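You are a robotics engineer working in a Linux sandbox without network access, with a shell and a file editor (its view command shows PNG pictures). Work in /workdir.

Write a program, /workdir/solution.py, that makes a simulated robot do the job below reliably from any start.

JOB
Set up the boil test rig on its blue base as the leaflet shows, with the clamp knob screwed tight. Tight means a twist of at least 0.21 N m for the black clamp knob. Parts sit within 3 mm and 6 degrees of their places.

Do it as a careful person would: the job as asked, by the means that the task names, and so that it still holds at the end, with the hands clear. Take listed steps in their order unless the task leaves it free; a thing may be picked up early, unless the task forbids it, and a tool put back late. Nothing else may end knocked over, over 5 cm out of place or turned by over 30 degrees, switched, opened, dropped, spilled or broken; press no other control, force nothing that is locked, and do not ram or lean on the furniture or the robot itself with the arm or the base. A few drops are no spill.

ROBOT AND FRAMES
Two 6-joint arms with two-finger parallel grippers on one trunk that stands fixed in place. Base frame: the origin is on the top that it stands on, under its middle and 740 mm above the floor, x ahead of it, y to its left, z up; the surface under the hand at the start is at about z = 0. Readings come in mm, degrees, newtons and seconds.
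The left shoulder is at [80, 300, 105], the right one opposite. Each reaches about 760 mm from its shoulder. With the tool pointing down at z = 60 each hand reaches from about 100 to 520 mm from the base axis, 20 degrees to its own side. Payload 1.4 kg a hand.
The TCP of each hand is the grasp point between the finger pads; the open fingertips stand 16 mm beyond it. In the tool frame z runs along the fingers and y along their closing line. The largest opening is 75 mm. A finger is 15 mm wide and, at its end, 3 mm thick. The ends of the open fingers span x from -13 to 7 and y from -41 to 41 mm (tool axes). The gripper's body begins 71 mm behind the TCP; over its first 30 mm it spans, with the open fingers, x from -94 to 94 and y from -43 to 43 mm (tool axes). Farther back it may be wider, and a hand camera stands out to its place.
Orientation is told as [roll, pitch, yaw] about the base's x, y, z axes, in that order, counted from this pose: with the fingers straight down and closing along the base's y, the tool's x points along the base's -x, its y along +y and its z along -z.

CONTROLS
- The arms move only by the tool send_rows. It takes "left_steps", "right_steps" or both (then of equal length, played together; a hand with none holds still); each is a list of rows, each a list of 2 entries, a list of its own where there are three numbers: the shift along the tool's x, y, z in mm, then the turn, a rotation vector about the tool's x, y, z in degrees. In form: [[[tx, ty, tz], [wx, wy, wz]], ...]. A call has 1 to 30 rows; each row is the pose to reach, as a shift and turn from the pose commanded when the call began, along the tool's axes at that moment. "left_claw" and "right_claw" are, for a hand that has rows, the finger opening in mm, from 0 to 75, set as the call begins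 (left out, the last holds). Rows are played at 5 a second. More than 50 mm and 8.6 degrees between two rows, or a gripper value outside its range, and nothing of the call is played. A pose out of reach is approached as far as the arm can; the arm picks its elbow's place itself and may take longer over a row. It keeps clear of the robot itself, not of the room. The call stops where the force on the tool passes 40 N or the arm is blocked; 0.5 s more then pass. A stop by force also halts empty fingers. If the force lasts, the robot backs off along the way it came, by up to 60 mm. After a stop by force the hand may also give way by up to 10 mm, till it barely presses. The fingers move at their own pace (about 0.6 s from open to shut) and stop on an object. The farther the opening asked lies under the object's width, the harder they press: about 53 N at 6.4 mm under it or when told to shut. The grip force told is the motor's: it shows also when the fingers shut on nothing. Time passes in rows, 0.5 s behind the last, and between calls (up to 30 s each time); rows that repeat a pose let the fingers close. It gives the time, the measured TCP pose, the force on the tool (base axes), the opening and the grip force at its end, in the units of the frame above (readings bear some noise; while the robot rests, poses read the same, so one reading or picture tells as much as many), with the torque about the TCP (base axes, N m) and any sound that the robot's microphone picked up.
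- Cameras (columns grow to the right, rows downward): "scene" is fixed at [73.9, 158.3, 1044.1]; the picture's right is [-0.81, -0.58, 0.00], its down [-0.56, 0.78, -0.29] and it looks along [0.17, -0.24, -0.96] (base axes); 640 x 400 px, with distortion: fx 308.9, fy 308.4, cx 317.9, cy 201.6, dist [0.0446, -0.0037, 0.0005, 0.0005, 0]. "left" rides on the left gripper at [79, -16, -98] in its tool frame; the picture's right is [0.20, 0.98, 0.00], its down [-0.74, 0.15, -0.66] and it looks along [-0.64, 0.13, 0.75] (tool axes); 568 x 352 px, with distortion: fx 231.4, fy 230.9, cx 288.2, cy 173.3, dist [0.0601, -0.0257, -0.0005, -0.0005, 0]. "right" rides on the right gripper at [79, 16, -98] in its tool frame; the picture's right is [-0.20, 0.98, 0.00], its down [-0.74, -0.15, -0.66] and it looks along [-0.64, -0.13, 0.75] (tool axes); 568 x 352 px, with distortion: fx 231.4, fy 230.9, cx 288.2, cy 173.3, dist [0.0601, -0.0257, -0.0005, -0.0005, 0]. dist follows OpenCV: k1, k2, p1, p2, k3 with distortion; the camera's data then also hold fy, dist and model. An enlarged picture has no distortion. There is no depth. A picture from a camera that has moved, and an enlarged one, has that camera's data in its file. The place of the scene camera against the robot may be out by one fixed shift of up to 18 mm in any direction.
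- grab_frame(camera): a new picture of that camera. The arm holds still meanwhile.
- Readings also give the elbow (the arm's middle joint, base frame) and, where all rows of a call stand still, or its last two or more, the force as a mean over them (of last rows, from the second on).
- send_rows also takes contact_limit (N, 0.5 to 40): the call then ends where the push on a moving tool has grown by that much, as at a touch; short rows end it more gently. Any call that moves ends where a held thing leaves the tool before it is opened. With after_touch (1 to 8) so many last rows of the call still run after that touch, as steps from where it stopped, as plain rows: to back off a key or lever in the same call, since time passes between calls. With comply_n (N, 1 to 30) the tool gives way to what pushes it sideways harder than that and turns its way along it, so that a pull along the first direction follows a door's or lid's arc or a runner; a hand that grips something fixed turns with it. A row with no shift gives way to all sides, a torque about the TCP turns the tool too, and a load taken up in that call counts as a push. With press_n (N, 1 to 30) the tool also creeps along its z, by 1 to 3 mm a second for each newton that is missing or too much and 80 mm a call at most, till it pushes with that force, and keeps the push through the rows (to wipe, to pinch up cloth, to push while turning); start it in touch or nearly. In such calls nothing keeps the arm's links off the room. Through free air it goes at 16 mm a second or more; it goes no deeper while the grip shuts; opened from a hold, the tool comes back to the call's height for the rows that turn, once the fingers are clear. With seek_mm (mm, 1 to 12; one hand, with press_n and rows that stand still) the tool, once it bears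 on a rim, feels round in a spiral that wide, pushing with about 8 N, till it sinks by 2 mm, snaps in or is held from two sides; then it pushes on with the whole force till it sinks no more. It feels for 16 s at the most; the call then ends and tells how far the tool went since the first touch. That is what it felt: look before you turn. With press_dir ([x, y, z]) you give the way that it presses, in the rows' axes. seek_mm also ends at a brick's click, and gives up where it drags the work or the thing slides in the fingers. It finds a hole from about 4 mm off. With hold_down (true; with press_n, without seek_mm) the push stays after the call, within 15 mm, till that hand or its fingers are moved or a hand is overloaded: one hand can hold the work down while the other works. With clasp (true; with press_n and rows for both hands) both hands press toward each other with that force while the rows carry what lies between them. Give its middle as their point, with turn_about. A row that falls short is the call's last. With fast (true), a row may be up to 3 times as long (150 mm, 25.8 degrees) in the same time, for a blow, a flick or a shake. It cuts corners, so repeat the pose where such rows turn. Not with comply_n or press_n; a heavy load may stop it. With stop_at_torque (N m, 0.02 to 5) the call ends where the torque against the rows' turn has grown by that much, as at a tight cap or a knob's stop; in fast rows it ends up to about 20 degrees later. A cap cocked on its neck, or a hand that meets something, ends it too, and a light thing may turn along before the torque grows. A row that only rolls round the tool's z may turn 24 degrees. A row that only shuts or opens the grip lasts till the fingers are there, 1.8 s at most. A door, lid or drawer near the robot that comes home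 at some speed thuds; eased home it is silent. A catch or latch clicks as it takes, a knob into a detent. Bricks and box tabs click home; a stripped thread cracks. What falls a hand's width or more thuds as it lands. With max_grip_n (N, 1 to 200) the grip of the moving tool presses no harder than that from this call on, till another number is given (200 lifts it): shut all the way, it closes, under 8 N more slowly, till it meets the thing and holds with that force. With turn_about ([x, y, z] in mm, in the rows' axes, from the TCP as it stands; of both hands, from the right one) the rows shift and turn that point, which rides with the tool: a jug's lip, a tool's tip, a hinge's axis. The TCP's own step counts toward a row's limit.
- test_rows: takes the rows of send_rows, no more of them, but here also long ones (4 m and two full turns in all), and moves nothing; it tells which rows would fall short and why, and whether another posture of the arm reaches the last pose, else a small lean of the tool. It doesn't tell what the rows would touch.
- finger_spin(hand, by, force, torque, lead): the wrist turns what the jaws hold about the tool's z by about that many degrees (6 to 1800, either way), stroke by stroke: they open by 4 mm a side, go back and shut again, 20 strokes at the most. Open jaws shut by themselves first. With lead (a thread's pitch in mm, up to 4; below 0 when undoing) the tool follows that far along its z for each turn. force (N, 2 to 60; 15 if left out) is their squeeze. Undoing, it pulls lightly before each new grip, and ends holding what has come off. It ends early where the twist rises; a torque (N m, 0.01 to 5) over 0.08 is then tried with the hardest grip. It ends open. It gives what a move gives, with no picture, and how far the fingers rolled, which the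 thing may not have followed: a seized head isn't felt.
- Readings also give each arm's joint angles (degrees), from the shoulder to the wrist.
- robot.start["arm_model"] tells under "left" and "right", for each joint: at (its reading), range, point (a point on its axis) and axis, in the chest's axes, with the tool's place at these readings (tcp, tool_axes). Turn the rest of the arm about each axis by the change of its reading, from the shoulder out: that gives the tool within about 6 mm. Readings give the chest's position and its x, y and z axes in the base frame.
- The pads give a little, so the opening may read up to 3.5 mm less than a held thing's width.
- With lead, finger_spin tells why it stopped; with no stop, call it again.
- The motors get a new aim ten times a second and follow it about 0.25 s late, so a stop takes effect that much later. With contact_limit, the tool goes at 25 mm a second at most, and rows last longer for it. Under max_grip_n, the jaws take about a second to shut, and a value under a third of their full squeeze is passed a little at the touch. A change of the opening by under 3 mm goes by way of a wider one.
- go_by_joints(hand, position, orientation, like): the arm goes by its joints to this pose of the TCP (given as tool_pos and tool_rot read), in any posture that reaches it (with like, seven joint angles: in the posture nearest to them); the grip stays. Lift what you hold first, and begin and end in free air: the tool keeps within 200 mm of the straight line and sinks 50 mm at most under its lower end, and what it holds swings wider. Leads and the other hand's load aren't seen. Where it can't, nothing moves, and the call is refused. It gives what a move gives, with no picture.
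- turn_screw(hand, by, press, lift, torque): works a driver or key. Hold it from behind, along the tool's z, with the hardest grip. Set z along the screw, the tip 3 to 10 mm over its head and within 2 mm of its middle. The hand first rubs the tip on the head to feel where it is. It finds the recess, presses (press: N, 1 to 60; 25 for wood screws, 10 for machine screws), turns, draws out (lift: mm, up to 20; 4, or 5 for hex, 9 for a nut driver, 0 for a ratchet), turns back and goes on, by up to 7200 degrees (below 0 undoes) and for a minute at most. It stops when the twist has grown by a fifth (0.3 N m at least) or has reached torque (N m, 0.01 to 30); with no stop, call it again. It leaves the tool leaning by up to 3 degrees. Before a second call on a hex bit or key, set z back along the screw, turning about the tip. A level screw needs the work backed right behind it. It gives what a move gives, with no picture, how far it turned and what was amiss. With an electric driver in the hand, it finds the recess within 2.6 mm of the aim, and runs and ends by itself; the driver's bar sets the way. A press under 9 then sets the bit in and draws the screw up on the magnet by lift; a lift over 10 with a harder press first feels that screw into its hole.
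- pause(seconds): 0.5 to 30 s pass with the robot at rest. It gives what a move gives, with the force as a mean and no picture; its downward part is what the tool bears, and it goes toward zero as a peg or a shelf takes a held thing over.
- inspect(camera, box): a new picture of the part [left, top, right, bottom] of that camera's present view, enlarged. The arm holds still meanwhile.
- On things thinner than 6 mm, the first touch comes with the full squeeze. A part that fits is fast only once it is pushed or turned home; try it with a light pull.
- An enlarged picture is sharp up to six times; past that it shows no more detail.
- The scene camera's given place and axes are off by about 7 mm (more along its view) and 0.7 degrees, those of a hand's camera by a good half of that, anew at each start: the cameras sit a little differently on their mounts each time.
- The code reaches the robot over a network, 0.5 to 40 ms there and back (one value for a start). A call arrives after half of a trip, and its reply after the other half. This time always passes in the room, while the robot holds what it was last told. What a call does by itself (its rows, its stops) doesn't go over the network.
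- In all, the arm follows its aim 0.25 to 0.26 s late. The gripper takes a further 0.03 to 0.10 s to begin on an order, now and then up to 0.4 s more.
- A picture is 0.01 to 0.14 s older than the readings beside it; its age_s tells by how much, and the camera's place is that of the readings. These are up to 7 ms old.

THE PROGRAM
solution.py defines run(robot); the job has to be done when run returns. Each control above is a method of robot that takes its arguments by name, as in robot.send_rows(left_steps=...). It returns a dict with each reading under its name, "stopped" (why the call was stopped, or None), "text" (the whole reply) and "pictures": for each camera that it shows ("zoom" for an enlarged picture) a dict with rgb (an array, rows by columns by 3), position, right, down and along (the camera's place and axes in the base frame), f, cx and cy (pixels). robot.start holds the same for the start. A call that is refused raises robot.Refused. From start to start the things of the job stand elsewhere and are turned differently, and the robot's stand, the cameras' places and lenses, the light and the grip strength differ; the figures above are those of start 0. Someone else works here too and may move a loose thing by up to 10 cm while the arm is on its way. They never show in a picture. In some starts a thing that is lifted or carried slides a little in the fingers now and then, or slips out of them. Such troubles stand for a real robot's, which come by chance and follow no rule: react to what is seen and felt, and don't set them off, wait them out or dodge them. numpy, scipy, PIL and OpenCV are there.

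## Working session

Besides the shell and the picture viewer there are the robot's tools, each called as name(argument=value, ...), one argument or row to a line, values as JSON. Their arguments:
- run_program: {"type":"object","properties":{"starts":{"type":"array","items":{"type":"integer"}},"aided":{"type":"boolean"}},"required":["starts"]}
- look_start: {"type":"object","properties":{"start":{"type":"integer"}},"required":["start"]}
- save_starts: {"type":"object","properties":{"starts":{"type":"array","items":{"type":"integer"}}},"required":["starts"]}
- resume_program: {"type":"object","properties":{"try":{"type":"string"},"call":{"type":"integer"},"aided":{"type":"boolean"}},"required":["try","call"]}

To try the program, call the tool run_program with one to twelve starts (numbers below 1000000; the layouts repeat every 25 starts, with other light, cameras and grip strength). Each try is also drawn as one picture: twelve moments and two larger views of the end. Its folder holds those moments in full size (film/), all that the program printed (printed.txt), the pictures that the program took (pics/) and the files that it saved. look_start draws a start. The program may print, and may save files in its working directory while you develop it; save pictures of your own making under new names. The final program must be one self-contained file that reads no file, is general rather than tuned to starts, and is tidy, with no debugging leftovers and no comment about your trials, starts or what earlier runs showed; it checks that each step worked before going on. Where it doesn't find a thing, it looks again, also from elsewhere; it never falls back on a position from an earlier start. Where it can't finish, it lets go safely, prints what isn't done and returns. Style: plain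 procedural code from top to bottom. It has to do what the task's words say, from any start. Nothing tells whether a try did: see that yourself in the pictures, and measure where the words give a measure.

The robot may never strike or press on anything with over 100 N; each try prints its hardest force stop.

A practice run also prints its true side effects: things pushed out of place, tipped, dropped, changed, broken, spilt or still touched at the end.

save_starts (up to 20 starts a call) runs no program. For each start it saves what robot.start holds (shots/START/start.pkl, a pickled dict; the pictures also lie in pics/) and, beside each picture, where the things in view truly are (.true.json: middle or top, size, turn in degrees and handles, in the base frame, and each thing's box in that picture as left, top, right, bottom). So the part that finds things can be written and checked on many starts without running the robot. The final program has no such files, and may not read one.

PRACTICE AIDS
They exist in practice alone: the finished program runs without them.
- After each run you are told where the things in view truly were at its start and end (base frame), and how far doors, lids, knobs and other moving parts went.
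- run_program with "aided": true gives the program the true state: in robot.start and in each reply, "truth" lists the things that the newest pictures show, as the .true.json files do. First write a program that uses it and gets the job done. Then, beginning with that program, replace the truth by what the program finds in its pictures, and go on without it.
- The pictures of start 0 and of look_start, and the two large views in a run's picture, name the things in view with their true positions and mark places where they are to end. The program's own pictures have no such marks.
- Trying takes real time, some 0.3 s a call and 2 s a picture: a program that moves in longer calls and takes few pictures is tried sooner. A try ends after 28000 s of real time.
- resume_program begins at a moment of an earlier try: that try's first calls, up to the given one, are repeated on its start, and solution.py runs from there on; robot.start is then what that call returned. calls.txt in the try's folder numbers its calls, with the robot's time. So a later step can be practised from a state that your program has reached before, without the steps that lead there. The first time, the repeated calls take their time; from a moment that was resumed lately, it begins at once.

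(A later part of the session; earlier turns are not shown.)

```bash
cd /workdir; cat src/d_*.py src/h_*.py
```

```text
# ---------------------------------------------------------------- the parts
# Each kind has a mesh to see it by, blocks to keep clear of, and grips as (point, heading, width, merit).

def block(centre, half, corner=0.0, R=np.eye(3)):
    return pose(centre, R), np.array(half, float), corner


def box(low, high):
    return block(np.add(low, high) / 2, np.subtract(high, low) / 2)


def drum(radius, bottom, top, at=(0, 0)):
    return block([*at, (bottom + top) / 2], [radius, radius, (top - bottom) / 2], radius)


def moved(T, blocks):
    return [(T @ P, half, corner) for P, half, corner in blocks]


def grips(width, heights, along=(0,), headings=(0,), merit=0.0):
    """The first height holds best; each one after it is a little worse."""
    return [(np.array([x, 0.0, z]), h, width, merit - 0.5 * i) for i, z in enumerate(heights) for x in along for h in headings]


def skin_of(shape, spacing):
    """Points along a shape's sharp edges, about that far apart."""
    a, b = shape["V"][shape["ends"][shape["fold"]]].transpose(1, 0, 2)
    points = np.vstack([np.linspace(u, v, 2 + int(2 * norm(u - v) / spacing)) for u, v in zip(a, b)])
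    return points[np.unique(np.floor(points / spacing), axis=0, return_index=True)[1]]


def kind(name, solids, blocks=(), holds=(), turns=1, flips=False, rests=(0,)):
    """turns: how often it maps on itself about its axis (24 when round); rests: the tilts that it can lie at."""
    shape = mesh(*solids)
    same = pose(R=spin(Z, np.arange(turns) * 360.0 / turns))
    periods = [360 / (1 + flips) if rest % 180 else 1 if turns == ROUND else 360 / turns for rest in rests]
    lies = [spin(Z, np.arange(0, period, 7.5)) @ turn(X * rest) for rest, period in zip(rests, periods)]
    return Record(name=name, solids=solids, shape=shape, blocks=list(blocks), grips=list(holds), rests=rests, lies=np.vstack(lies),
                  same=np.concatenate([same, same @ pose(R=turn(Y * 180))]) if flips else same,
                  middle=shape["middle"], radius=shape["radius"], foot=Z * shape["V"][:, 2].min(), skin=skin_of(shape, 7.0),
                  outlines={}, holds={})


def sleeve(half):
    return square([(9.3, -half), (11.5, -half), (11.5, half), (9.3, half), (7.6, half - 1.8), (7.6, 1.8 - half)], closed=True)


def slot(at, across):
    profile = [(47.2, 1.8, 14), (50.1, 4.85, 14), (50.1, 4.85, 28), (49, 2.7, 28), (47.2, 1.8, 26)]
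    return prism([(b, a, z) if across else (a, b, z) for a, b, z in profile], at, closed=True)


ROUND = 24
STOVE, POST, BACK_SLOT, SIDE_SLOT = (-5, 22), (-5, -68), (55, 22), (-5, 88)

BASE_SOLIDS = [
    prism([(67 - back, 100 - back, z) for back, z in ((1.4, 4.3), (0.4, 4.7), (0, 5.7), (0, 12.5), (0.4, 13.5), (1.4, 13.9))]),
    lathe([(29.2, 14), (31.5, 14), (31.5, 17.5), (30.2, 17.5), (29.2, 16.5)], STOVE, closed=True),
    square([(7, 14), (7, 166.3), (4.5, 171.5)], POST), lathe([(3.7, 171.5), (3.7, 185), (2.7, 186)], POST, sides=16),
    slot(SIDE_SLOT, False), slot(BACK_SLOT, True)]
BASE = kind("blue base", BASE_SOLIDS,
            [box((-67, -100, 0), (67, 100, 14)), drum(32, 14, 18, STOVE), box((-12, -75, 14), (2, -61, 171)),
             drum(4, 171, 186, POST), box((-55, 83, 14), (45, 93, 28)), box((50, -28, 14), (60, 72, 28))])
BENCH = mesh(*BASE_SOLIDS, prism([(150, 380, -9), (150, 380, 0)], (30, 0)))
TILE = kind("heat tile", [lathe([(26.5, -7), (28, -5.5), (28, 6.5), (27.5, 7), (22.2, 7), (21.2, 6), (21.2, 0.5)])],
            [drum(28, -7, 7)], grips(56, (3, 4.5, 6, 7.5)), ROUND, rests=(0, 180))
BURNER = kind("burner", [lathe([(19, -11), (20, -10), (20, 9.5), (18.5, 11), (13.5, 11), (12, 9.5), (12, -7)])],
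              [drum(20, -11, 11)], grips(40, (3, 5, 7, 9)), ROUND, rests=(0, 90, 180))
WICK = kind("wick", [lathe([(10, -15), (11, -14), (11, 14), (10, 15)])],
            [drum(11, -15, 15)], grips(22, (8, 10.5, 12, 13.5)), ROUND, True, (0, 90))
SIMMER = kind("simmer ring", [lathe([(21.5, -6), (23, -6), (23, 5), (22, 6), (13.1, 6), (13.1, 2), (21.5, 2)], closed=True)],
              [drum(23, -6, 6)], grips(46, (1.5, 3, 4.5, 6)), ROUND, rests=(0, 180))
SPACER = kind("spacer", [sleeve(29.5)], [block((0, 0, 0), (11.5, 11.5, 29.5))], grips(23, (19, 23, 26)), 4, True, (0, 90))
POT_RING = kind("pot ring", [
    sleeve(10), prism([(23.5, 6, -10), (23.5, 6, 2)], (34.9, 0)),
    lathe([(21.5, -10), (33, -10), (33, 2), (30.5, 2), (29.5, 1), (29.5, -7.5), (21.5, -7.5)], (90, 0), closed=True)],
    [block((0, 0, 0), (11.5, 11.5, 10)), box((11, -6, -10), (58, 6, 2)), drum(33, -10, 2, (90, 0))],
    grips(23, (2, 5), headings=(0, 180)) + grips(12, (-2, 0.5), (22, 34), (0, 180), -0.5)
    + grips(66, (-1.5,), (90,), range(0, 360, 30), -3), rests=(0, 180))
POT = kind("pot", [lathe([(26, -25), (28, -23), (28, 25), (26.5, 25), (26.5, -23)])],
           [drum(28, -25, 25)], grips(56, (14, 18)), ROUND, rests=(0, 90, 180))
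LID = kind("lid", [lathe([(23.5, -8.5), (25, -3), (29, -3), (29, 0), (13, 0), (13, 8.5), (9, 8.5), (7.5, 7), (7.5, -8.5)], closed=True)],
           [drum(25, -8.5, -3), drum(29, -3, 0), drum(13, 0, 8.5)],
           grips(26, (6, 7.5, 9, 10.5)) + grips(58, (-1.5, 1), merit=-4), ROUND, rests=(0, 180))
BUNG = kind("bung", [lathe([(6.8, -8.5), (7.4, -0.4), (11, -0.4), (11, 8.5), (6.3, 8.5), (3.9, 4), (3.9, -8.5)], closed=True)],
            [drum(7.4, -8.5, -0.4), drum(11, -0.4, 8.5)], grips(22, (4, 6, 7.5, 9, 10.5)) + grips(22, (2, 0.5), merit=-1),
            ROUND, rests=(0, 90, 180))
PROBE_ARM = kind("probe arm", [
    sleeve(10), prism([(35.5, 6, -5), (35.5, 6, 5.5)], (46.9, 0)),
    lathe([(3, -4), (9, -4), (9, 8), (5.4, 8), (3, 4)], (90, 0), closed=True, sides=24)],
    [block((0, 0, 0), (11.5, 11.5, 10)), box((11, -6, -5), (82, 6, 6)), drum(9, -4, 8, (90, 0))],
    grips(23, (2, 5), headings=(0, 180)) + grips(12, (0, 2.5), (24, 40), (0, 180), -0.5)
    + grips(18, (2,), (90,), range(0, 360, 30), -3), rests=(0, 180))
KNOB = kind("knob", [lathe([(4.3, 0), (4.3, -11), (9.6, -11), (9.6, -3), (15.7, -3), (15.7, 10), (14.9, 11)])],
            [drum(10, -11, -3), drum(16, -3, 11)], grips(32, (4, 6, 8)), ROUND, rests=(0, 90, 180))
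THERMOMETER = kind("thermometer", [lathe([(0.5, -44), (1.6, -39), (1.6, 32), (21, 32), (21, 43.5)])],
                   [drum(2, -44, 32), drum(21, 32, 44)], grips(42, (38, 40)), ROUND, rests=(90, 76, 180))
SCREEN = kind("draft screen", [prism([(43, 1, -45), (46, 1, -42), (46, 1, 42), (43, 1, 45)])],
              [block((0, 0, 0), (46, 1, 45))], grips(2, (33, 38), (0, -20, 20, -36, 36)), 2, rests=(0,))
LEAFLET = kind("leaflet", [placed(pose(R=turn(Y * 27)), prism([(0.5, 210, 0), (0.5, 210, 297)]))],
               [block((69, 0, 132), (4, 212, 150), R=turn(Y * 27)), box((20, -212, 0), (193, 212, 30))])

LEAFLET_ROOM = block((260, 0, 132), (8, 600, 150), R=turn(Y * 27))

# The bench's fixed furniture, from the point on the board under the middle of the blue base.
BOARD = box((-120, -380, -9), (180, 380, 0))
FURNITURE = [box((102, 122, 0), (120, 228, 15)), box((102, 247, 0), (120, 353, 15)), drum(14, 0, 43, (120, -340)),
             box((405, -1500, 0), (900, 1500, 900)), box((-900, 605, 0), (900, 900, 900)), box((-900, -1500, 650), (900, 1500, 900))]

HOLDERS = [pose((111, y, 45), turn(Z * 90)) for y in (175, 300)]


def step(part, onto, at, entry, yaw=0, drop=0):
    """A part, what takes it, and where; entry is how far it goes in, drop how far it may slide home by itself."""
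    return Record(kind=part, onto=onto, seat=pose(at, turn(Z * yaw)), entry=entry, drop=drop)


LEAFLET_STEPS = [
    step(TILE, BASE, (*STOVE, 21), 4), step(BURNER, TILE, (0, 0, 11.5), 7), step(WICK, BURNER, (0, 0, 8), 18),
    step(SIMMER, BURNER, (0, 0, 9), 13), step(SPACER, BASE, (*POST, 43.5), 158, drop=40),
    step(POT_RING, BASE, (*POST, 83), 99, 90, 20), step(SPACER, BASE, (*POST, 122.5), 79), step(POT, POT_RING, (90, 0, 17.5), 10),
    step(LID, POT, (0, 0, 28), 6), step(BUNG, LID, (0, 0, 8.9), 8), step(PROBE_ARM, BASE, (*POST, 162), 20, 90),
    step(KNOB, BASE, (*POST, 191), 7), step(THERMOMETER, PROBE_ARM, (90, 0, -24), 76),
    step(SCREEN, BASE, (*BACK_SLOT, 59), 14, 90), step(SCREEN, BASE, (*SIDE_SLOT, 59), 14)]

PLACES = {BASE: np.eye(4)}
for each in LEAFLET_STEPS:
    each.place = PLACES[each.kind] = PLACES[each.onto] @ each.seat

# Colours against the grey table, on the log scale: brightness, red less green, green less blue.
COLOURS = {TILE: (0.34, 0.13, 0.24), BURNER: (-0.15, 0.29, 0.67), WICK: (0.5, 0.06, 0.12), SIMMER: (0.08, 0.47, 0.44),
           SPACER: (-0.7, 0.05, 0.1), POT_RING: (-0.55, 0.78, 0.18), POT: (-0.1, 0.04, 0.05), LID: (0.0, 0.27, 0.35),
           BUNG: (-0.15, 0.65, 0.46), PROBE_ARM: (-0.38, -0.44, 0.41), KNOB: (-0.45, 0.03, 0.04), THERMOMETER: (-0.1, 0.08, 0.1)}
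GROUND_COLOURS = np.array([(0, 0, 0), (0.18, 0.19, 0.27), (-0.19, -0.16, -0.17)])


# ---------------------------------------------------------------- finding the loose parts

PLATE = box((-67, -100, 0), (67, 100, 14))
BOARD_RIM = [box((x - 2, -382, -9), (x + 2, 382, -2)) for x in (-121, 181)] + [box((-122, y - 2, -9), (182, y + 2, -2)) for y in (-381, 381)]


def beyond(job, points, flat):
    """How far the points lie outside a block of the bench, along its x and y."""
    return np.abs(apply(inverse(job.base.pose @ flat[0]), points)[..., :2]) - flat[1][:2]


def ground_height(job, points):
    return sum(2 * flat[1][2] * np.clip(-0.3 - beyond(job, points, flat).max(-1) / 3, 0, 1) for flat in (BOARD, PLATE))


def settled(job, kind, T, eye):
    """The poses moved along the line of sight till the part touches what is under it."""
    for _ in range(2):
        skin, way = apply(T, kind.skin), eye - apply(T, kind.middle)
        T = shifted(T, way / way[..., 2:] * (ground_height(job, skin) - skin[..., 2]).max(-1, keepdims=True))
    return T


def leanings(job, spot, radius):
    """The turns by which a part at this spot may lean off the board's edge."""
    out, turns = beyond(job, spot, BOARD), [np.eye(3)]
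    for k in np.flatnonzero((np.abs(out) < radius) & (out.max() < radius)):
        outward = job.base.pose[:3, k] * np.sign(apply(inverse(job.base.pose @ BOARD[0]), spot)[k])
        turns += [turn(np.cross(Z, outward) * angle) for angle in (8, 16, 25)]
    return np.array(turns)


def colours_around(job, pic, middle):
    """Lines of sight on a grid around the point, and the colours that they meet, freed of the light's cast."""
    eye, steps = pic["pose"][:3, 3], np.linspace(-65, 65, 40)
    rays = middle - eye + np.stack(np.meshgrid(steps, steps), -1).reshape(-1, 2) @ pic["pose"][:3, :2].T
    rays = np.vstack([middle - eye, rays[in_frame(pic, rays @ pic["pose"][:3, :3])]])
    tones = sample(pic["tone"], project(pic, rays @ pic["pose"][:3, :3])[None])[0]
    colours = tones @ np.array([[1 / 3, 1, 0], [1 / 3, -1, 1], [1 / 3, 0, -1]])
    under = GROUND_COLOURS[np.round(ground_height(job, on_ground(eye, rays)) / 11).astype(int)]
    return Record(eye=eye, rays=rays, colours=colours - np.median(colours - under, 0))


def on_ground(eye, rays):
    return eye - unit(rays) * (eye[2] - 3) / np.minimum(unit(rays)[..., 2:], -0.1)


def colour_miss(kind, colours):
    return np.linalg.norm((colours - COLOURS[kind]) / ((0.4, 0.07, 0.11) + 0.14 * np.abs(COLOURS[kind])), axis=-1)


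def colour_under(kind, T, grid):
    on = hidden(kind.shape, apply(inverse(T), grid.eye), apply(inverse(T), grid.eye + 2 * grid.rays))
    return np.median(grid.colours[on], 0) if on.any() else np.full(3, 9.0)


def fit_lying(job, pic, kind, T):
    """Fit a part that lies on the bench."""
    C = pic["pose"]
    per_mm = pic["f"] / norm(apply(T, kind.middle) - C[:3, 3])
    pixels = per_mm * max(4, kind.radius / 7)
    for reach in ((pixels, pixels / 2), (pixels / 3, max(2.0, 0.7 * per_mm))):
        T = settled(job, kind, T, C[:3, 3])
        tilt = 8 if len(leanings(job, apply(T, kind.middle), kind.radius)) > 1 else 2
        back = np.kron(np.eye(2), T[:3, :3])
        fit = fit_pose(kind.shape, T, [(pic, C, [])], back.T @ held_by((6, 6, 1.5), (tilt, tilt, 8)) @ back, reach, 260)
        T = fit.pose
    return fit


def guesses_at(job, pic, kind, seed):
    """A few unlike poses near the seed at which the kind's edges match best."""
    eye, span = pic["pose"][:3, 3], kind.radius + 8
    turns = (leanings(job, seed, 1.6 * kind.radius)[:, None] @ kind.lies).reshape(-1, 3, 3)
    poses = settled(job, kind, pose(seed - turns @ kind.middle, turns), eye)
    top = from_above(pic, seed, 2.3 * span, max(kind.radius / 50, 0.5))
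    scores, shifts = (np.array(column) for column in zip(*best_shifts(top, kind, inverse(top["pose"]) @ poses, span / top["scale"], 2)))
    poses = shifted(poses, shifts @ top["pose"][:3, :2].T * (eye - apply(poses, kind.middle))[:, 2:] / top["f"])
    skins, guesses = apply(poses, kind.skin[::5]), []
    while len(guesses) < 6 and scores.max() > 0:
        guesses.append(poses[scores.argmax()])
        scores[np.linalg.norm(skins - skins[scores.argmax()], axis=2).mean(1) < 0.2 * kind.radius] = 0
    return guesses


def identify(job, pic, seed, kinds, guesses=()):
    """The fit, with its kind, that best accounts for the edges and colours at the seed; None if none does."""
    pic = with_clear_cells(job, pic)
    grid, fits = colours_around(job, pic, seed), []
    near = np.linalg.norm(grid.rays - grid.rays[0], axis=1) < 26
    for kind in kinds:
        if guesses or (colour_miss(kind, grid.colours[near]) < 2).sum() > 3:
            for T in [*guesses, *guesses_at(job, pic, kind, seed)]:
                if colour_miss(kind, colour_under(kind, T, grid)) < 4:
                    fit = fit_lying(job, pic, kind, T)
                    fit.kind, fit.miss = kind, colour_miss(kind, colour_under(kind, fit.pose, grid))
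                    usual = abs(angle_between(fit.pose[:3, 2], Z) - angle_between(kind.lies[0][:, 2], Z)) < 40
                    fit.trust = (1 if usual else 0.8) / (1 + fit.miss ** 2 / 5)
                    fits.append(fit)
    job.fits = fits
    fits = [fit for fit in fits if fit.in_view > 0.4 and fit.trust * (fit.share - CHANCE) * fit.in_view ** 0.5 > 0.11]
    return max(fits, key=lambda fit: fit.trust * fit.evidence, default=None)


def on_show(job, pic, points, blocks):
    """Which points does the picture show, with neither the arms nor these blocks in the way?"""
    eye, arm, other = pic["pose"][:3, 3], pic["arm"], other_arm(job, pic["arm"])
    seen = in_frame(pic, apply(inverse(pic["pose"]), points), 0)
    shape, tool = pic["grippers"][HANDS.index(arm.hand)]
    seen[seen] = ~hidden(shape, apply(inverse(tool), eye), apply(inverse(tool), points[seen]))
    arms = arm_blocks(other, posture(job, other), opening_of(job, other)) + arm_blocks(arm, posture(job, arm))[4:]
    seen[seen] = ~blocked(eye, points[seen], blocks + arms)
    return seen


def with_clear_cells(job, pic):
    uv = np.stack(np.meshgrid(*(np.arange(0, size, CELL) for size in pic["size"]), indexing="ij"), -1) + (CELL - 1) / 2
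    rays = np.concatenate([uv - pic["centre"], np.full(uv.shape[:2] + (1,), pic["f"])], -1) @ pic["pose"][:3, :3].T
    points = on_ground(pic["pose"][:3, 3], rays)
    clear = on_bench(job, points)
    clear[clear] = on_show(job, pic, points[clear], obstacles(job) + moved(job.base.pose, BOARD_RIM))
    return {**pic, "clear": cv2.erode(clear.astype(np.uint8), np.ones((2, 2))) > 0}


def on_bench(job, points):
    x, y, _ = np.moveaxis(points - job.base.pose[1, 3] * Y, -1, 0)
    return (x > -45) & (x < job.base.pose[0, 3] + 400) & (y > -575) & (y < 600)


def seeds_in(job, pic):
    """Places on the bench where sharp edges run several ways and nothing known accounts for them, strongest first."""
    eye = pic["pose"][:3, 3]
    top = from_above(with_clear_cells(job, pic), np.append(eye[:2], 14), min(1.6 * eye[2], 480), 1.5)
    shown = cv2.erode((top["shown"] & (elevation(eye - top["spots"]) > 32)).astype(np.uint8), np.ones((3, 3)))
    sharp = top["tone"] - cv2.GaussianBlur(top["tone"], (0, 0), 2.0)
    gx, gy = (cv2.Sobel(sharp, cv2.CV_32F, dx, 1 - dx, scale=0.25) for dx in (1, 0))
    xx, xy, yy = (gx * gx).sum(2), (gx * gy).sum(2), (gy * gy).sum(2)
    xx, xy, yy = [cv2.GaussianBlur(part * shown / (xx + yy + 0.07 ** 2), (0, 0), 8) for part in (xx, xy, yy)]
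    crossing = (xx + yy - np.hypot(xx - yy, 2 * xy)) / 2
    peaks = (crossing == cv2.dilate(crossing, np.ones((21, 21)))) & (crossing > 0.055)
    return top["spots"][peaks][np.argsort(-crossing[peaks])]


def loose(job, kind=None):
    return [thing for thing in job.things if not thing.seated and not thing.held and kind in (None, thing.kind)]


def scan(job, arm):
    """Take in anew all loose parts that this hand's camera shows; gives its picture."""
    wide = look(job, arm)
    eye = wide["pose"][:3, 3]
    stale = [thing for thing in loose(job) if thing.kind in COLOURS and elevation(eye - thing.pose[:3, 3]) > 40
             and on_show(job, wide, apply(thing.pose, 1.15 * thing.kind.skin), obstacles(job, thing)).all()]
    job.things = [thing for thing in job.things if thing not in stale]
    known, unnamed = len(job.things), []
    for seed in seeds_in(job, wide):
        if not blocked(eye, np.array([2 * seed - eye]), [b for t in job.things[known:] for b in moved(t.pose, t.kind.blocks)])[0]:
            fit = identify(job, look(job, arm, corners_around(seed, (100, 100, 0))), seed, COLOURS)
            if fit:
                new_thing(job, fit.kind, fit.pose).fit = fit
            else:
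                unnamed.append(2 * seed - eye)
    for thing in stale if unnamed else []:
        alone = all(norm(thing.pose[:3, 3] - other.pose[:3, 3]) > 20 for other in job.things[known:])
        if alone and blocked(eye, np.array(unnamed), moved(thing.pose, thing.kind.blocks)).any():
            job.things.append(thing)
    return wide


def bench_spots(job):
    """A grid over the part of the table where loose things can lie within reach."""
    spots = np.array([(x, y, 15.0) for x in range(-10, 640, 25) for y in range(-525, 576, 25)]) + job.base.pose[1, 3] * Y
    near = np.min([np.linalg.norm(spots - foot[:3, 3], axis=1) for foot in FOOT.values()], 0) < 600
    return spots[near & (clearance(spots[:, None], [0.0], stacked(obstacles(job, *loose(job))), 20) > 12)]


def survey(job, spots, done, side=0 * X):
    """Look over the spots, view by view, till done() holds; side tilts the choice of views to one side."""
    while len(spots) and not done():
        apart = np.linalg.norm(spots[:, None] - spots, axis=2)
        middle = spots[((apart < 150).sum(1) - np.linalg.norm(spots - job.base.pose[:3, 3], axis=1) / 12).argmax()]
        away = np.linalg.norm(spots - middle, axis=1)

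        def liking(arm, q, eyes):
            ways = eyes - middle
            return np.minimum(elevation(ways), 72) / 12 - np.abs(np.linalg.norm(ways, axis=1) - 400) / 100 + 4 * unit(ways) @ side

        try:
            arm = take_view(job, best_views(job, list(job.arms.values()), job.dice.permutation(spots[away < 190])[:24], liking, checks=10))
            pic = scan(job, arm)
            seen = on_show(job, pic, spots, obstacles(job, *loose(job))) & (elevation(pic["pose"][:3, 3] - spots) > 40)
        except Trouble:
            seen = away < 80
        spots = spots[~seen & (away > 45)]
```

```bash
cd /workdir; cat src/g_*.py; cat exp/log.py exp/wrap.py exp/e12.py exp/e15.py
```

```text
# ---------------------------------------------------------------- taking pictures

def camera_pose(arm, error, q):
    return true_tool(arm, error, q) @ arm.given_mount @ nudge(error[CAMERA_SEAT], np.zeros(3))


def look(job, arm, points=None):
    """A picture from this hand's camera, enlarged to the points if any are given."""
    q, size = read_joints(job, arm), arm.lens["size"]
    C = camera_pose(arm, arm.error, q)
    middle, half = size / 2, size / 2
    if points is not None:
        flat = (project(arm.lens, apply(inverse(C), points)) - arm.lens["centre"]).clip(-size, size) / arm.lens["f"]
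        uv = flat * (1 + arm.bulge * (flat ** 2).sum(1, keepdims=True).clip(0, 0.6)) * arm.lens["f"] + arm.lens["centre"]
        half = np.clip((np.ptp(uv, axis=0) / size).max(), 1 / 5.5, 1) * size / 2
        middle = np.clip((uv.min(0) + uv.max(0)) / 2, half, size - half)
    frame = [int(round(v)) for v in (*(middle - half), *(middle + half))]
    pic = picture_of(job.robot.inspect(camera=arm.hand, box=frame)["pictures"]["zoom"])
    return {**pic, "pose": C, "joints": q, "arm": arm, "grippers": grippers_of(job)}


def grippers_of(job):
    return [(gripper_mesh(opening_of(job, arm)), tool_pose(job, arm)) for arm in job.arms.values()]


def corners_around(centre, half):
    return np.array(centre) + np.array(half) * [(x, y, z) for x in (-1, 1) for y in (-1, 1) for z in (-1, 1)]


def outlooks(job, arm, middle):
    """Postures from all around that have the point in the picture beyond the fingertips, with the camera's pose in each."""
    side, slant, distance, roll, u, v = job.dice.uniform((0, 3, 170, 0, -35, -32), (360, 70, 560, 360, 35, -3), (30000, 6)).T
    R = spin(Z, side) @ spin(X, 180 - slant) @ spin(Z, roll)
    C = pose(middle - distance[:, None] * R[:, :, 2], R @ spin(X, v) @ spin(Y, u))
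    T = C @ inverse(arm.given_mount)
    q = solve_joints(arm.foot, T)
    keep = (joint_room(q) > 9) & (np.abs(q[:, 4]) < 62) & (wrist_reach(q) > LEAST_WRIST_REACH + 45) & (T[:, 2, 3] > 95) & (C[:, 0, 3] > 20)
    return q[keep], C[keep]


def in_the_open(lens, points):
    """Which points lie in the picture and clear of the nearly shut fingers?"""
    u, v = np.moveaxis(project(lens, points) - lens["centre"], -1, 0) / lens["f"]
    return in_frame(lens, points, 14) & ((v < -0.2) | (np.abs(u) > 0.3 + 0.75 * v))


def blocked(eye, points, blocks):
    """Which lines of sight from the eye to the points pass through a block, or close by it?"""
    hit, rays = np.zeros(len(points), bool), (points - eye).astype(np.float32).T
    for P, half, _ in blocks:
        start, ways = (eye - P[:3, 3]) @ P[:3, :3], P[:3, :3].T.astype(np.float32) @ rays + 1e-6
        a, b = ((side * (half + 2) - start).astype(np.float32)[:, None] / ways for side in (-1, 1))
        hit |= np.maximum(np.minimum(a, b).max(0), 0) < np.minimum(np.maximum(a, b).min(0), 1)
    return hit


def best_views(job, arms, points, liking, without=None, keep_off=(), margin=MARGIN, checks=40):
    """Free postures that show the points, as (arm, posture), best first; liking rates postures and eyes."""
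    rated = []
    for arm in arms:
        q, C = outlooks(job, arm, points.mean(0))
        if not len(q):
            continue
        shown = in_the_open(arm.lens, (points - C[:, None, :3, 3]) @ C[:, :3, :3]).mean(1)
        score = 6 * shown + liking(arm, q, C[:, :3, 3]) - sweep(q, posture(job, arm)) / 1500
        best = np.argsort(-score)[:600]
        other = other_arm(job, arm)
        rest = arm_blocks(other, other.home if len(arms) > 1 else posture(job, other), opening_of(job, other))
        room = arm_clearance(arm, q[best], hand_balls(arm, NARROW), stacked([OVER_LOOSE_PARTS, *obstacles(job), *rest, *keep_off]), margin)
        for k in best[(room >= margin) & (room_of(arm, q[best]) > 3)][:checks]:
            hiding = obstacles(job, without) + rest + arm_blocks(arm, q[k])[4:]
            rated.append((score[k] - 6 * blocked(C[k, :3, 3], points, hiding).mean(), arm, q[k]))
    return [(arm, q) for _, arm, q in sorted(rated, key=lambda entry: -entry[0])]


def take_view(job, views, clear_other=True):
    """Go to the first of the views that there is a way to; gives the arm."""
    for arm, q in views[:4]:
        try:
            if clear_other:
                go_home(job, other_arm(job, arm))
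            if sweep(q, posture(job, arm)) > 20:
                travel(job, arm, q, NARROW)
            return arm
        except Trouble:
            continue
    raise Trouble("no place to look from")


def elevation(ways):
    return np.degrees(np.arcsin(unit(ways)[..., 2]))


def from_above(pic, middle, half, scale):
    """The level square around middle as the camera would see it looking straight down, at scale mm a pixel."""
    eye, steps = pic["pose"][:3, 3], np.arange(-int(half / scale), int(half / scale) + 1) * scale
    spots = middle + np.stack(np.meshgrid(steps, -steps, [0]), -1)[:, :, 0]
    seen = apply(inverse(pic["pose"]), spots)
    return {"tone": sample(pic["tone"], project(pic, seen)), "shown": in_frame(pic, seen, 1), "spots": spots, "scale": scale,
            "pose": pose(eye, np.diag([1.0, -1, -1])), "f": (eye - middle)[2] / scale, "centre": (eye - spots[0, 0])[:2] * [1, -1] / scale}


def sights_of(job, pics, *without):
    """What fit_pose needs of pictures: also the things that may stand in the way."""
    blockers = [(thing.kind.shape, thing.pose) for thing in job.things if thing not in without]
    return [(pic, pic["pose"], blockers + pic["grippers"]) for pic in pics]


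def slid(pic, T, middle, pixels):
    """The pose swung about the camera so that its middle moves by these pixels."""
    seen = apply(inverse(pic["pose"]) @ T, middle)
    swing = np.degrees(np.cross(unit(seen), unit(seen + np.append(pixels, 0) * seen[2] / pic["f"])))
    return turned(T, pic["pose"][:3, :3] @ swing, pic["pose"][:3, 3])


# ---------------------------------------------------------------- the blue base and calibration

BOARD_TOP = 9.0
# Straight ahead of the shoulder, pointing down, the fingertips lie within millimetres of their reading.
WORK_POSTURES = np.array([(0, 25, -16, 81, 0, 0), (0, -2, 30, 62, 0, 0)], float)


def fit_base(pics, T, pixels):
    """The base's pose near T as these pictures from one place show it."""
    sights = [(pic, pic["pose"], pic["grippers"]) for pic in pics]
    shifts = [best_shifts(pics[0], BASE, [inverse(pics[0]["pose"]) @ T], pixels, shrink)[0][1] for shrink in (2, 4)]
    fits = [fit_pose(BASE.shape, slid(pics[0], T, BASE.middle, shift), sights[:1], held_by(15, 4), (14, 8, 4, 2.5), 500) for shift in shifts]
    best = max(fits, key=lambda fit: fit.share)
    fine = fit_pose(BENCH, best.pose, sights, held_by(15, 4), (6, 3.5, 2), 1200)
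    return Record(pose=fine.pose, share=best.share, told=fine.told)


def spot_base(pic):
    """Look for a blue plate of the right size on a ground of another colour; gives its pose or None."""
    top = from_above(pic, np.array([370, 0, BOARD_TOP + 14]), 620, 6.0)
    blue, shown = top["tone"][..., 2] - top["tone"][..., 0], top["shown"] & (np.abs(top["spots"][..., 0] - 370) < 330)
    blue[~shown] = np.median(blue[shown])
    u, v = np.meshgrid(np.arange(-150, 151, 6), np.arange(150, -151, -6))
    guesses = []
    for yaw in range(0, 180, 12):
        c, s = heading(yaw)[:2]
        out = np.maximum(np.abs(c * u + s * v) - 67, np.abs(c * v - s * u) - 100)
        inside, around = out < 0, (out > 0) & (out < 28)
        score = cv2.filter2D(blue, -1, (inside / inside.sum() - around / around.sum()).astype(np.float32))
        guesses.append((score.max(), *top["spots"].reshape(-1, 3)[score.argmax(), :2], yaw))
    fits = [fit_base([pic], pose((x, y, BOARD_TOP), turn(Z * (yaw + flip))), 14)
            for _, x, y, yaw in sorted(guesses)[-3:] for flip in (0, 90, 180, 270)]
    best = max(fits, key=lambda fit: fit.share)
    return best.pose if best.share > 0.56 else None


def add_sighting(job, pic, T, told):
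    """Keep where a picture showed the base, and work out anew the arms' errors and the base's place."""
    doubt = np.linalg.inv(told + held_by(20, 5)) + np.diag([0.5] * 3 + [0.12] * 3) ** 2
    pic["arm"].sightings.append((pic["joints"], inverse(pic["pose"]) @ T, np.linalg.cholesky(np.linalg.inv(doubt)).T))
    arms = [arm for arm in job.arms.values() if arm.sightings]
    data = [[np.array(column) for column in zip(*arm.sightings)] for arm in arms]
    middle = BENCH["middle"]

    def misses(x):
        base, seen_off, usual_off = pose((*x[:2], BOARD_TOP), turn(Z * x[2])), [], []
        for arm, error, (q, seen, weight) in zip(arms, x[3:].reshape(len(arms), -1), data):
            off = inverse(camera_pose(arm, error, q) @ seen) @ base
            seen_off.append((weight @ np.hstack([apply(off, middle) - middle, rotvec_of(off[:, :3, :3])])[..., None])[..., 0])
            tips_off = true_tool(arm, error, WORK_POSTURES) - chain(FOOT[arm.hand], WORK_POSTURES)[-1]
            usual_off += [(error - USUAL_ERROR) / ERROR_SPREAD, tips_off[:, :3, 3].ravel() / 4]
        return np.concatenate([np.vstack(seen_off).ravel()] + usual_off)

    x = np.concatenate([job.base.pose[:2, 3], [bearing(job.base.pose[:3, 0])], *(arm.error for arm in arms)])
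    count = sum(len(arm.sightings) for arm in arms)
    for round_number in range(5):
        miss = misses(x)
        slopes = np.column_stack([misses(x + 0.01 * step) - miss for step in np.eye(len(x))]) / 0.01
        weight = np.ones(len(miss))
        if round_number > 1:
            weight[:6 * count] = np.repeat(1 / np.sqrt(1 + (miss[:6 * count].reshape(-1, 6) ** 2).mean(1) / 2), 6)
        x -= np.linalg.lstsq(slopes * weight[:, None], miss * weight, rcond=None)[0]
    job.base.pose = pose((*x[:2], BOARD_TOP), turn(Z * x[2]))
    for arm, error in zip(arms, x[3:].reshape(len(arms), -1)):
        arm.error = error


def find_base(job):
    """Look over the bench from high up, from one place after another, till the blue base shows."""
    for x, y in ((320, 0), (320, 250), (320, -250), (200, 0), (450, 0)):
        middle = np.array([x, y, 0.0])

        def liking(arm, q, eyes):
            lowest = np.minimum(eyes[:, 2], chain(arm.foot, q)[-1][:, 2, 3])
            return elevation(eyes - middle) / 30 - (lowest < 320) * 9 - (eyes[:, 0] > 330) * 9

        arm = take_view(job, best_views(job, list(job.arms.values()), corners_around(middle, (130, 280, 0)), liking, margin=40))
        T = spot_base(look(job, arm))
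        if T is not None:
            job.base = new_thing(job, BASE, pose((*T[:2, 3], BOARD_TOP), turn(Z * bearing(T[:3, 0]))))
            return arm
    raise Trouble("the blue base was not found")


def calibrate(job, arm, wanted=7):
    """See the base from postures as unlike as can be, first from safely high up."""
    for _ in range(2 * wanted):
        known = len(arm.sightings)
        if known >= wanted:
            return
        points = apply(job.base.pose, [(x, y, 5) for x in (-75, 75) for y in (-108, 108)] + [(*POST, 100), (*POST, 180)])

        def liking(_, q, eyes):
            ways, tips = eyes - points[:4].mean(0), chain(arm.foot, q)[-1][:, :3, 3]
            fresh = np.min([np.linalg.norm((q - seen) / (25, 25, 25, 25, 35, 70), axis=1) for seen in arm.visited] or [0], 0)
            risky = (tips[:, 2] < (300 if known < 2 else 170)) | (tips[:, 0] > job.base.pose[0, 3] + 110) | (wrist_reach(q) < 160)
            return np.minimum(fresh, 3) * 0.6 - np.abs(np.linalg.norm(ways, axis=1) - 330) / 250 - (elevation(ways) < 32) * 3 - risky * 9

        take_view(job, best_views(job, [arm], points, liking, job.base, margin=40 if known < 2 else 22, checks=6))
        arm.visited.append(posture(job, arm))
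        job.reading = job.robot.pause(seconds=2.0 if known < 3 else 0.5)
        pics = [look(job, arm, points.mean(0) + (1.6 if known < 2 else 1.15) * (points - points.mean(0))), look(job, arm)]
        fit = fit_base(pics, job.base.pose, pics[0]["f"] * (0.22 if known < 2 else 0.05))
        if fit.share > 0.56:
            add_sighting(job, pics[0], fit.pose, fit.told)
            job.wide_views += pics[1:] if known >= 2 else []
    if len(arm.sightings) < 4:
        raise Trouble(f"the {arm.hand} camera could not be calibrated")


def find_leaflet(job):
    """Try the sheet's outline all along the back of the board; unless it is found, all that strip is avoided."""
    sights, level = sights_of(job, job.wide_views), held_by((15, 15, 1), (0.3, 0.3, 2))
    starts = [job.base.pose @ pose((200, y, -BOARD_TOP)) for y in range(-300, 301, 30)]
    best = max((fit_pose(LEAFLET.shape, T, sights, level, (16, 8, 3), 120) for T in starts), key=lambda fit: fit.evidence)
    if best.share > 0.48:
        job.leaflet = new_thing(job, LEAFLET, best.pose)


def new_thing(job, kind, T):
    job.things.append(Record(kind=kind, pose=T, held=False, seated=kind in (BASE, LEAFLET)))
    return job.things[-1]


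def new_job(robot):
    arms = {}
    for hand, side in zip(HANDS, (1, -1)):
        shot, aim = robot.start["pictures"][hand], joint_reading(hand, robot.start)
        C = pose(shot["position"], Rotation.from_matrix(np.column_stack([shot["right"], shot["down"], shot["along"]])).as_matrix())
        arms[hand] = Record(hand=hand, aim=aim, way=np.zeros(6), foot=FOOT[hand], error=USUAL_ERROR.copy(), sightings=[], visited=[],
                            given_mount=inverse(chain(FOOT[hand], aim)[-1]) @ C,
                            lens={key: picture_of(shot)[key] for key in ("f", "centre", "size")}, bulge=shot["dist"][0],
                            home=np.array([side * 5.0, -36, 12, 66, 0, 0]), barred=[], load=None, hold=None, rig=None)
        fingers, palm = hand_balls(arms[hand], WIDEST)
        arms[hand].hull = np.vstack([fingers[::3], palm[:-9], palm[-1] - [0, 0, 0, 6]]).astype(np.float32)
    return Record(robot=robot, reading=robot.start, arms=arms, dice=np.random.default_rng(0), things=[], base=None, leaflet=None, wide_views=[],
                  mounted=[], stopped=None, last_place=None, stops=[], direct=True)


def park_arms(job):
    """Turn the arms' homes away from the rig."""
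    for arm in job.arms.values():
        side = np.sign(arm.foot[1, 3])
        arm.home[0] = side * np.interp(side * job.base.pose[1, 3], (-60, 180), (0, 50))


def raise_hands(job):
    """Lean each arm back from where it stands, which lifts its hand, and then fold it."""
    for arm in job.arms.values():
        q = posture(job, arm)
        play(job, arm, paced(arm, np.linspace(q, q - [0, 22, 0, 0, 0, 0], 80), 40, 7))
        go_home(job, arm)

# ---- development logging (not part of the final program)
import pickle, time, traceback, os, sys
np.set_printoptions(precision=2,suppress=True,linewidth=200)
LOG=[]
def keep(tag,**kw): LOG.append(dict(tag=tag,**kw))
def pack(pic):
    p={k:v for k,v in pic.items() if k in('f','centre','size','pose','joints')}
    p['jpg']=cv2.imencode('.jpg',pic['rgb'],[cv2.IMWRITE_JPEG_QUALITY,97,cv2.IMWRITE_JPEG_SAMPLING_FACTOR,cv2.IMWRITE_JPEG_SAMPLING_FACTOR_444])[1]; p['hand']=pic['arm'].hand
    return p
def state(job):
    return dict(time=job.reading['time'],things=[(t.kind.name,t.pose,t.held,t.seated) for t in job.things],
      arms={h:dict(error=a.error,given_mount=a.given_mount,tool=tool_pose(job,a),opening=opening_of(job,a),hold=a.hold,aim=a.aim,home=a.home,foot=a.foot,load=a.load and job.things.index(a.load)) for h,a in job.arms.items()})
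def slim(r): return {k:v for k,v in r.items() if k not in('text','pictures')}
_look=look
def look(job,arm,*a,**k):
    p=_look(job,arm,*a,**k); keep('pic',by=sys._getframe(1).f_code.co_name,pic=pack(p),state=state(job),reading=slim(job.reading)); p['n']=len(LOG)-1; return p
_play=play
def play(job,arm,aims,*a,**k):
    done=_play(job,arm,aims,*a,**k); f=sys._getframe(1); by=[]
    while f and len(by)<4: by.append(f.f_code.co_name); f=f.f_back
    keep('play',by=by,hand=arm.hand,aims=aims,args=a,kw=k,reading=slim(job.reading),text=job.reading['text'],tool=tool_pose(job,arm))
    if not done: print('  STOP',job.reading['time'],by[:3],job.reading['stopped'])
    return done
def save(): pickle.dump(LOG,open('log.pkl','wb'))
import types
class Counted:
    def __init__(s,robot): s.robot,s.calls,s.start,s.Refused=robot,0,robot.start,robot.Refused
    def __getattr__(s,name):
        def call(**k): s.calls+=1; return getattr(s.robot,name)(**k)
        return call
_KINDS={k.name:k for k in [BASE,LEAFLET]+[st.kind for st in LEAFLET_STEPS]}
def checkpoint(job,name):
    class P(pickle.Pickler):
        def persistent_id(s,o):
            if o is job.robot: return 'robot'
            if o is job.wide_views: return 'none'
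            if isinstance(o,Record) and _KINDS.get(getattr(o,'name',None)) is o: return o.name
        def reducer_override(s,o):
            return (types.SimpleNamespace,(),o.__dict__) if isinstance(o,Record) else NotImplemented
    job.fits=None
    for t in job.things: t.fit=None
    job.stops=[]; job.reading=slim(job.reading)
    with open(f'ck_{name}_{job.robot.calls}.pkl','wb') as f: P(f).dump(job)
def restore(robot,path):
    class U(pickle.Unpickler):
        def persistent_load(s,p): return robot if p=='robot' else [] if p=='none' else _KINDS[p]
        def find_class(s,m,n): return Record if n=='SimpleNamespace' else super().find_class(m,n)
    return U(open(path,'rb')).load()
def run(robot):
    try: run2(Counted(robot))
    except Trouble as t: print('GAVE UP',t)
    except Exception: print(''.join(traceback.format_exc().splitlines(True)[-7:]))
    finally: save()
def run2(robot):
    job=new_job(robot); get_ready(job)
    print(job.reading['time'],job.base.pose[:2,3],len(loose(job)))
    for i,st in enumerate(LEAFLET_STEPS[:NSTEPS]):
        checkpoint(job,i); mount(job,st)
    checkpoint(job,NSTEPS)
    for a in job.arms.values(): go_home(job,a)
    keep('end',state=state(job))
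NSTEPS=15
def run2(robot):
    job=restore(robot,CK); job.reading=robot.start; job.stopped=None
    for a in job.arms.values(): a.barred=[]; a.rig=None
    robot.calls=int(CK[:-4].split('_')[-1])
    for i in range(len(job.mounted),15):
        checkpoint(job,i); mount(job,LEAFLET_STEPS[i])
    for a in job.arms.values(): go_home(job,a)
CK='/workdir/runs/024_start5/ck_11_608.pkl'
```

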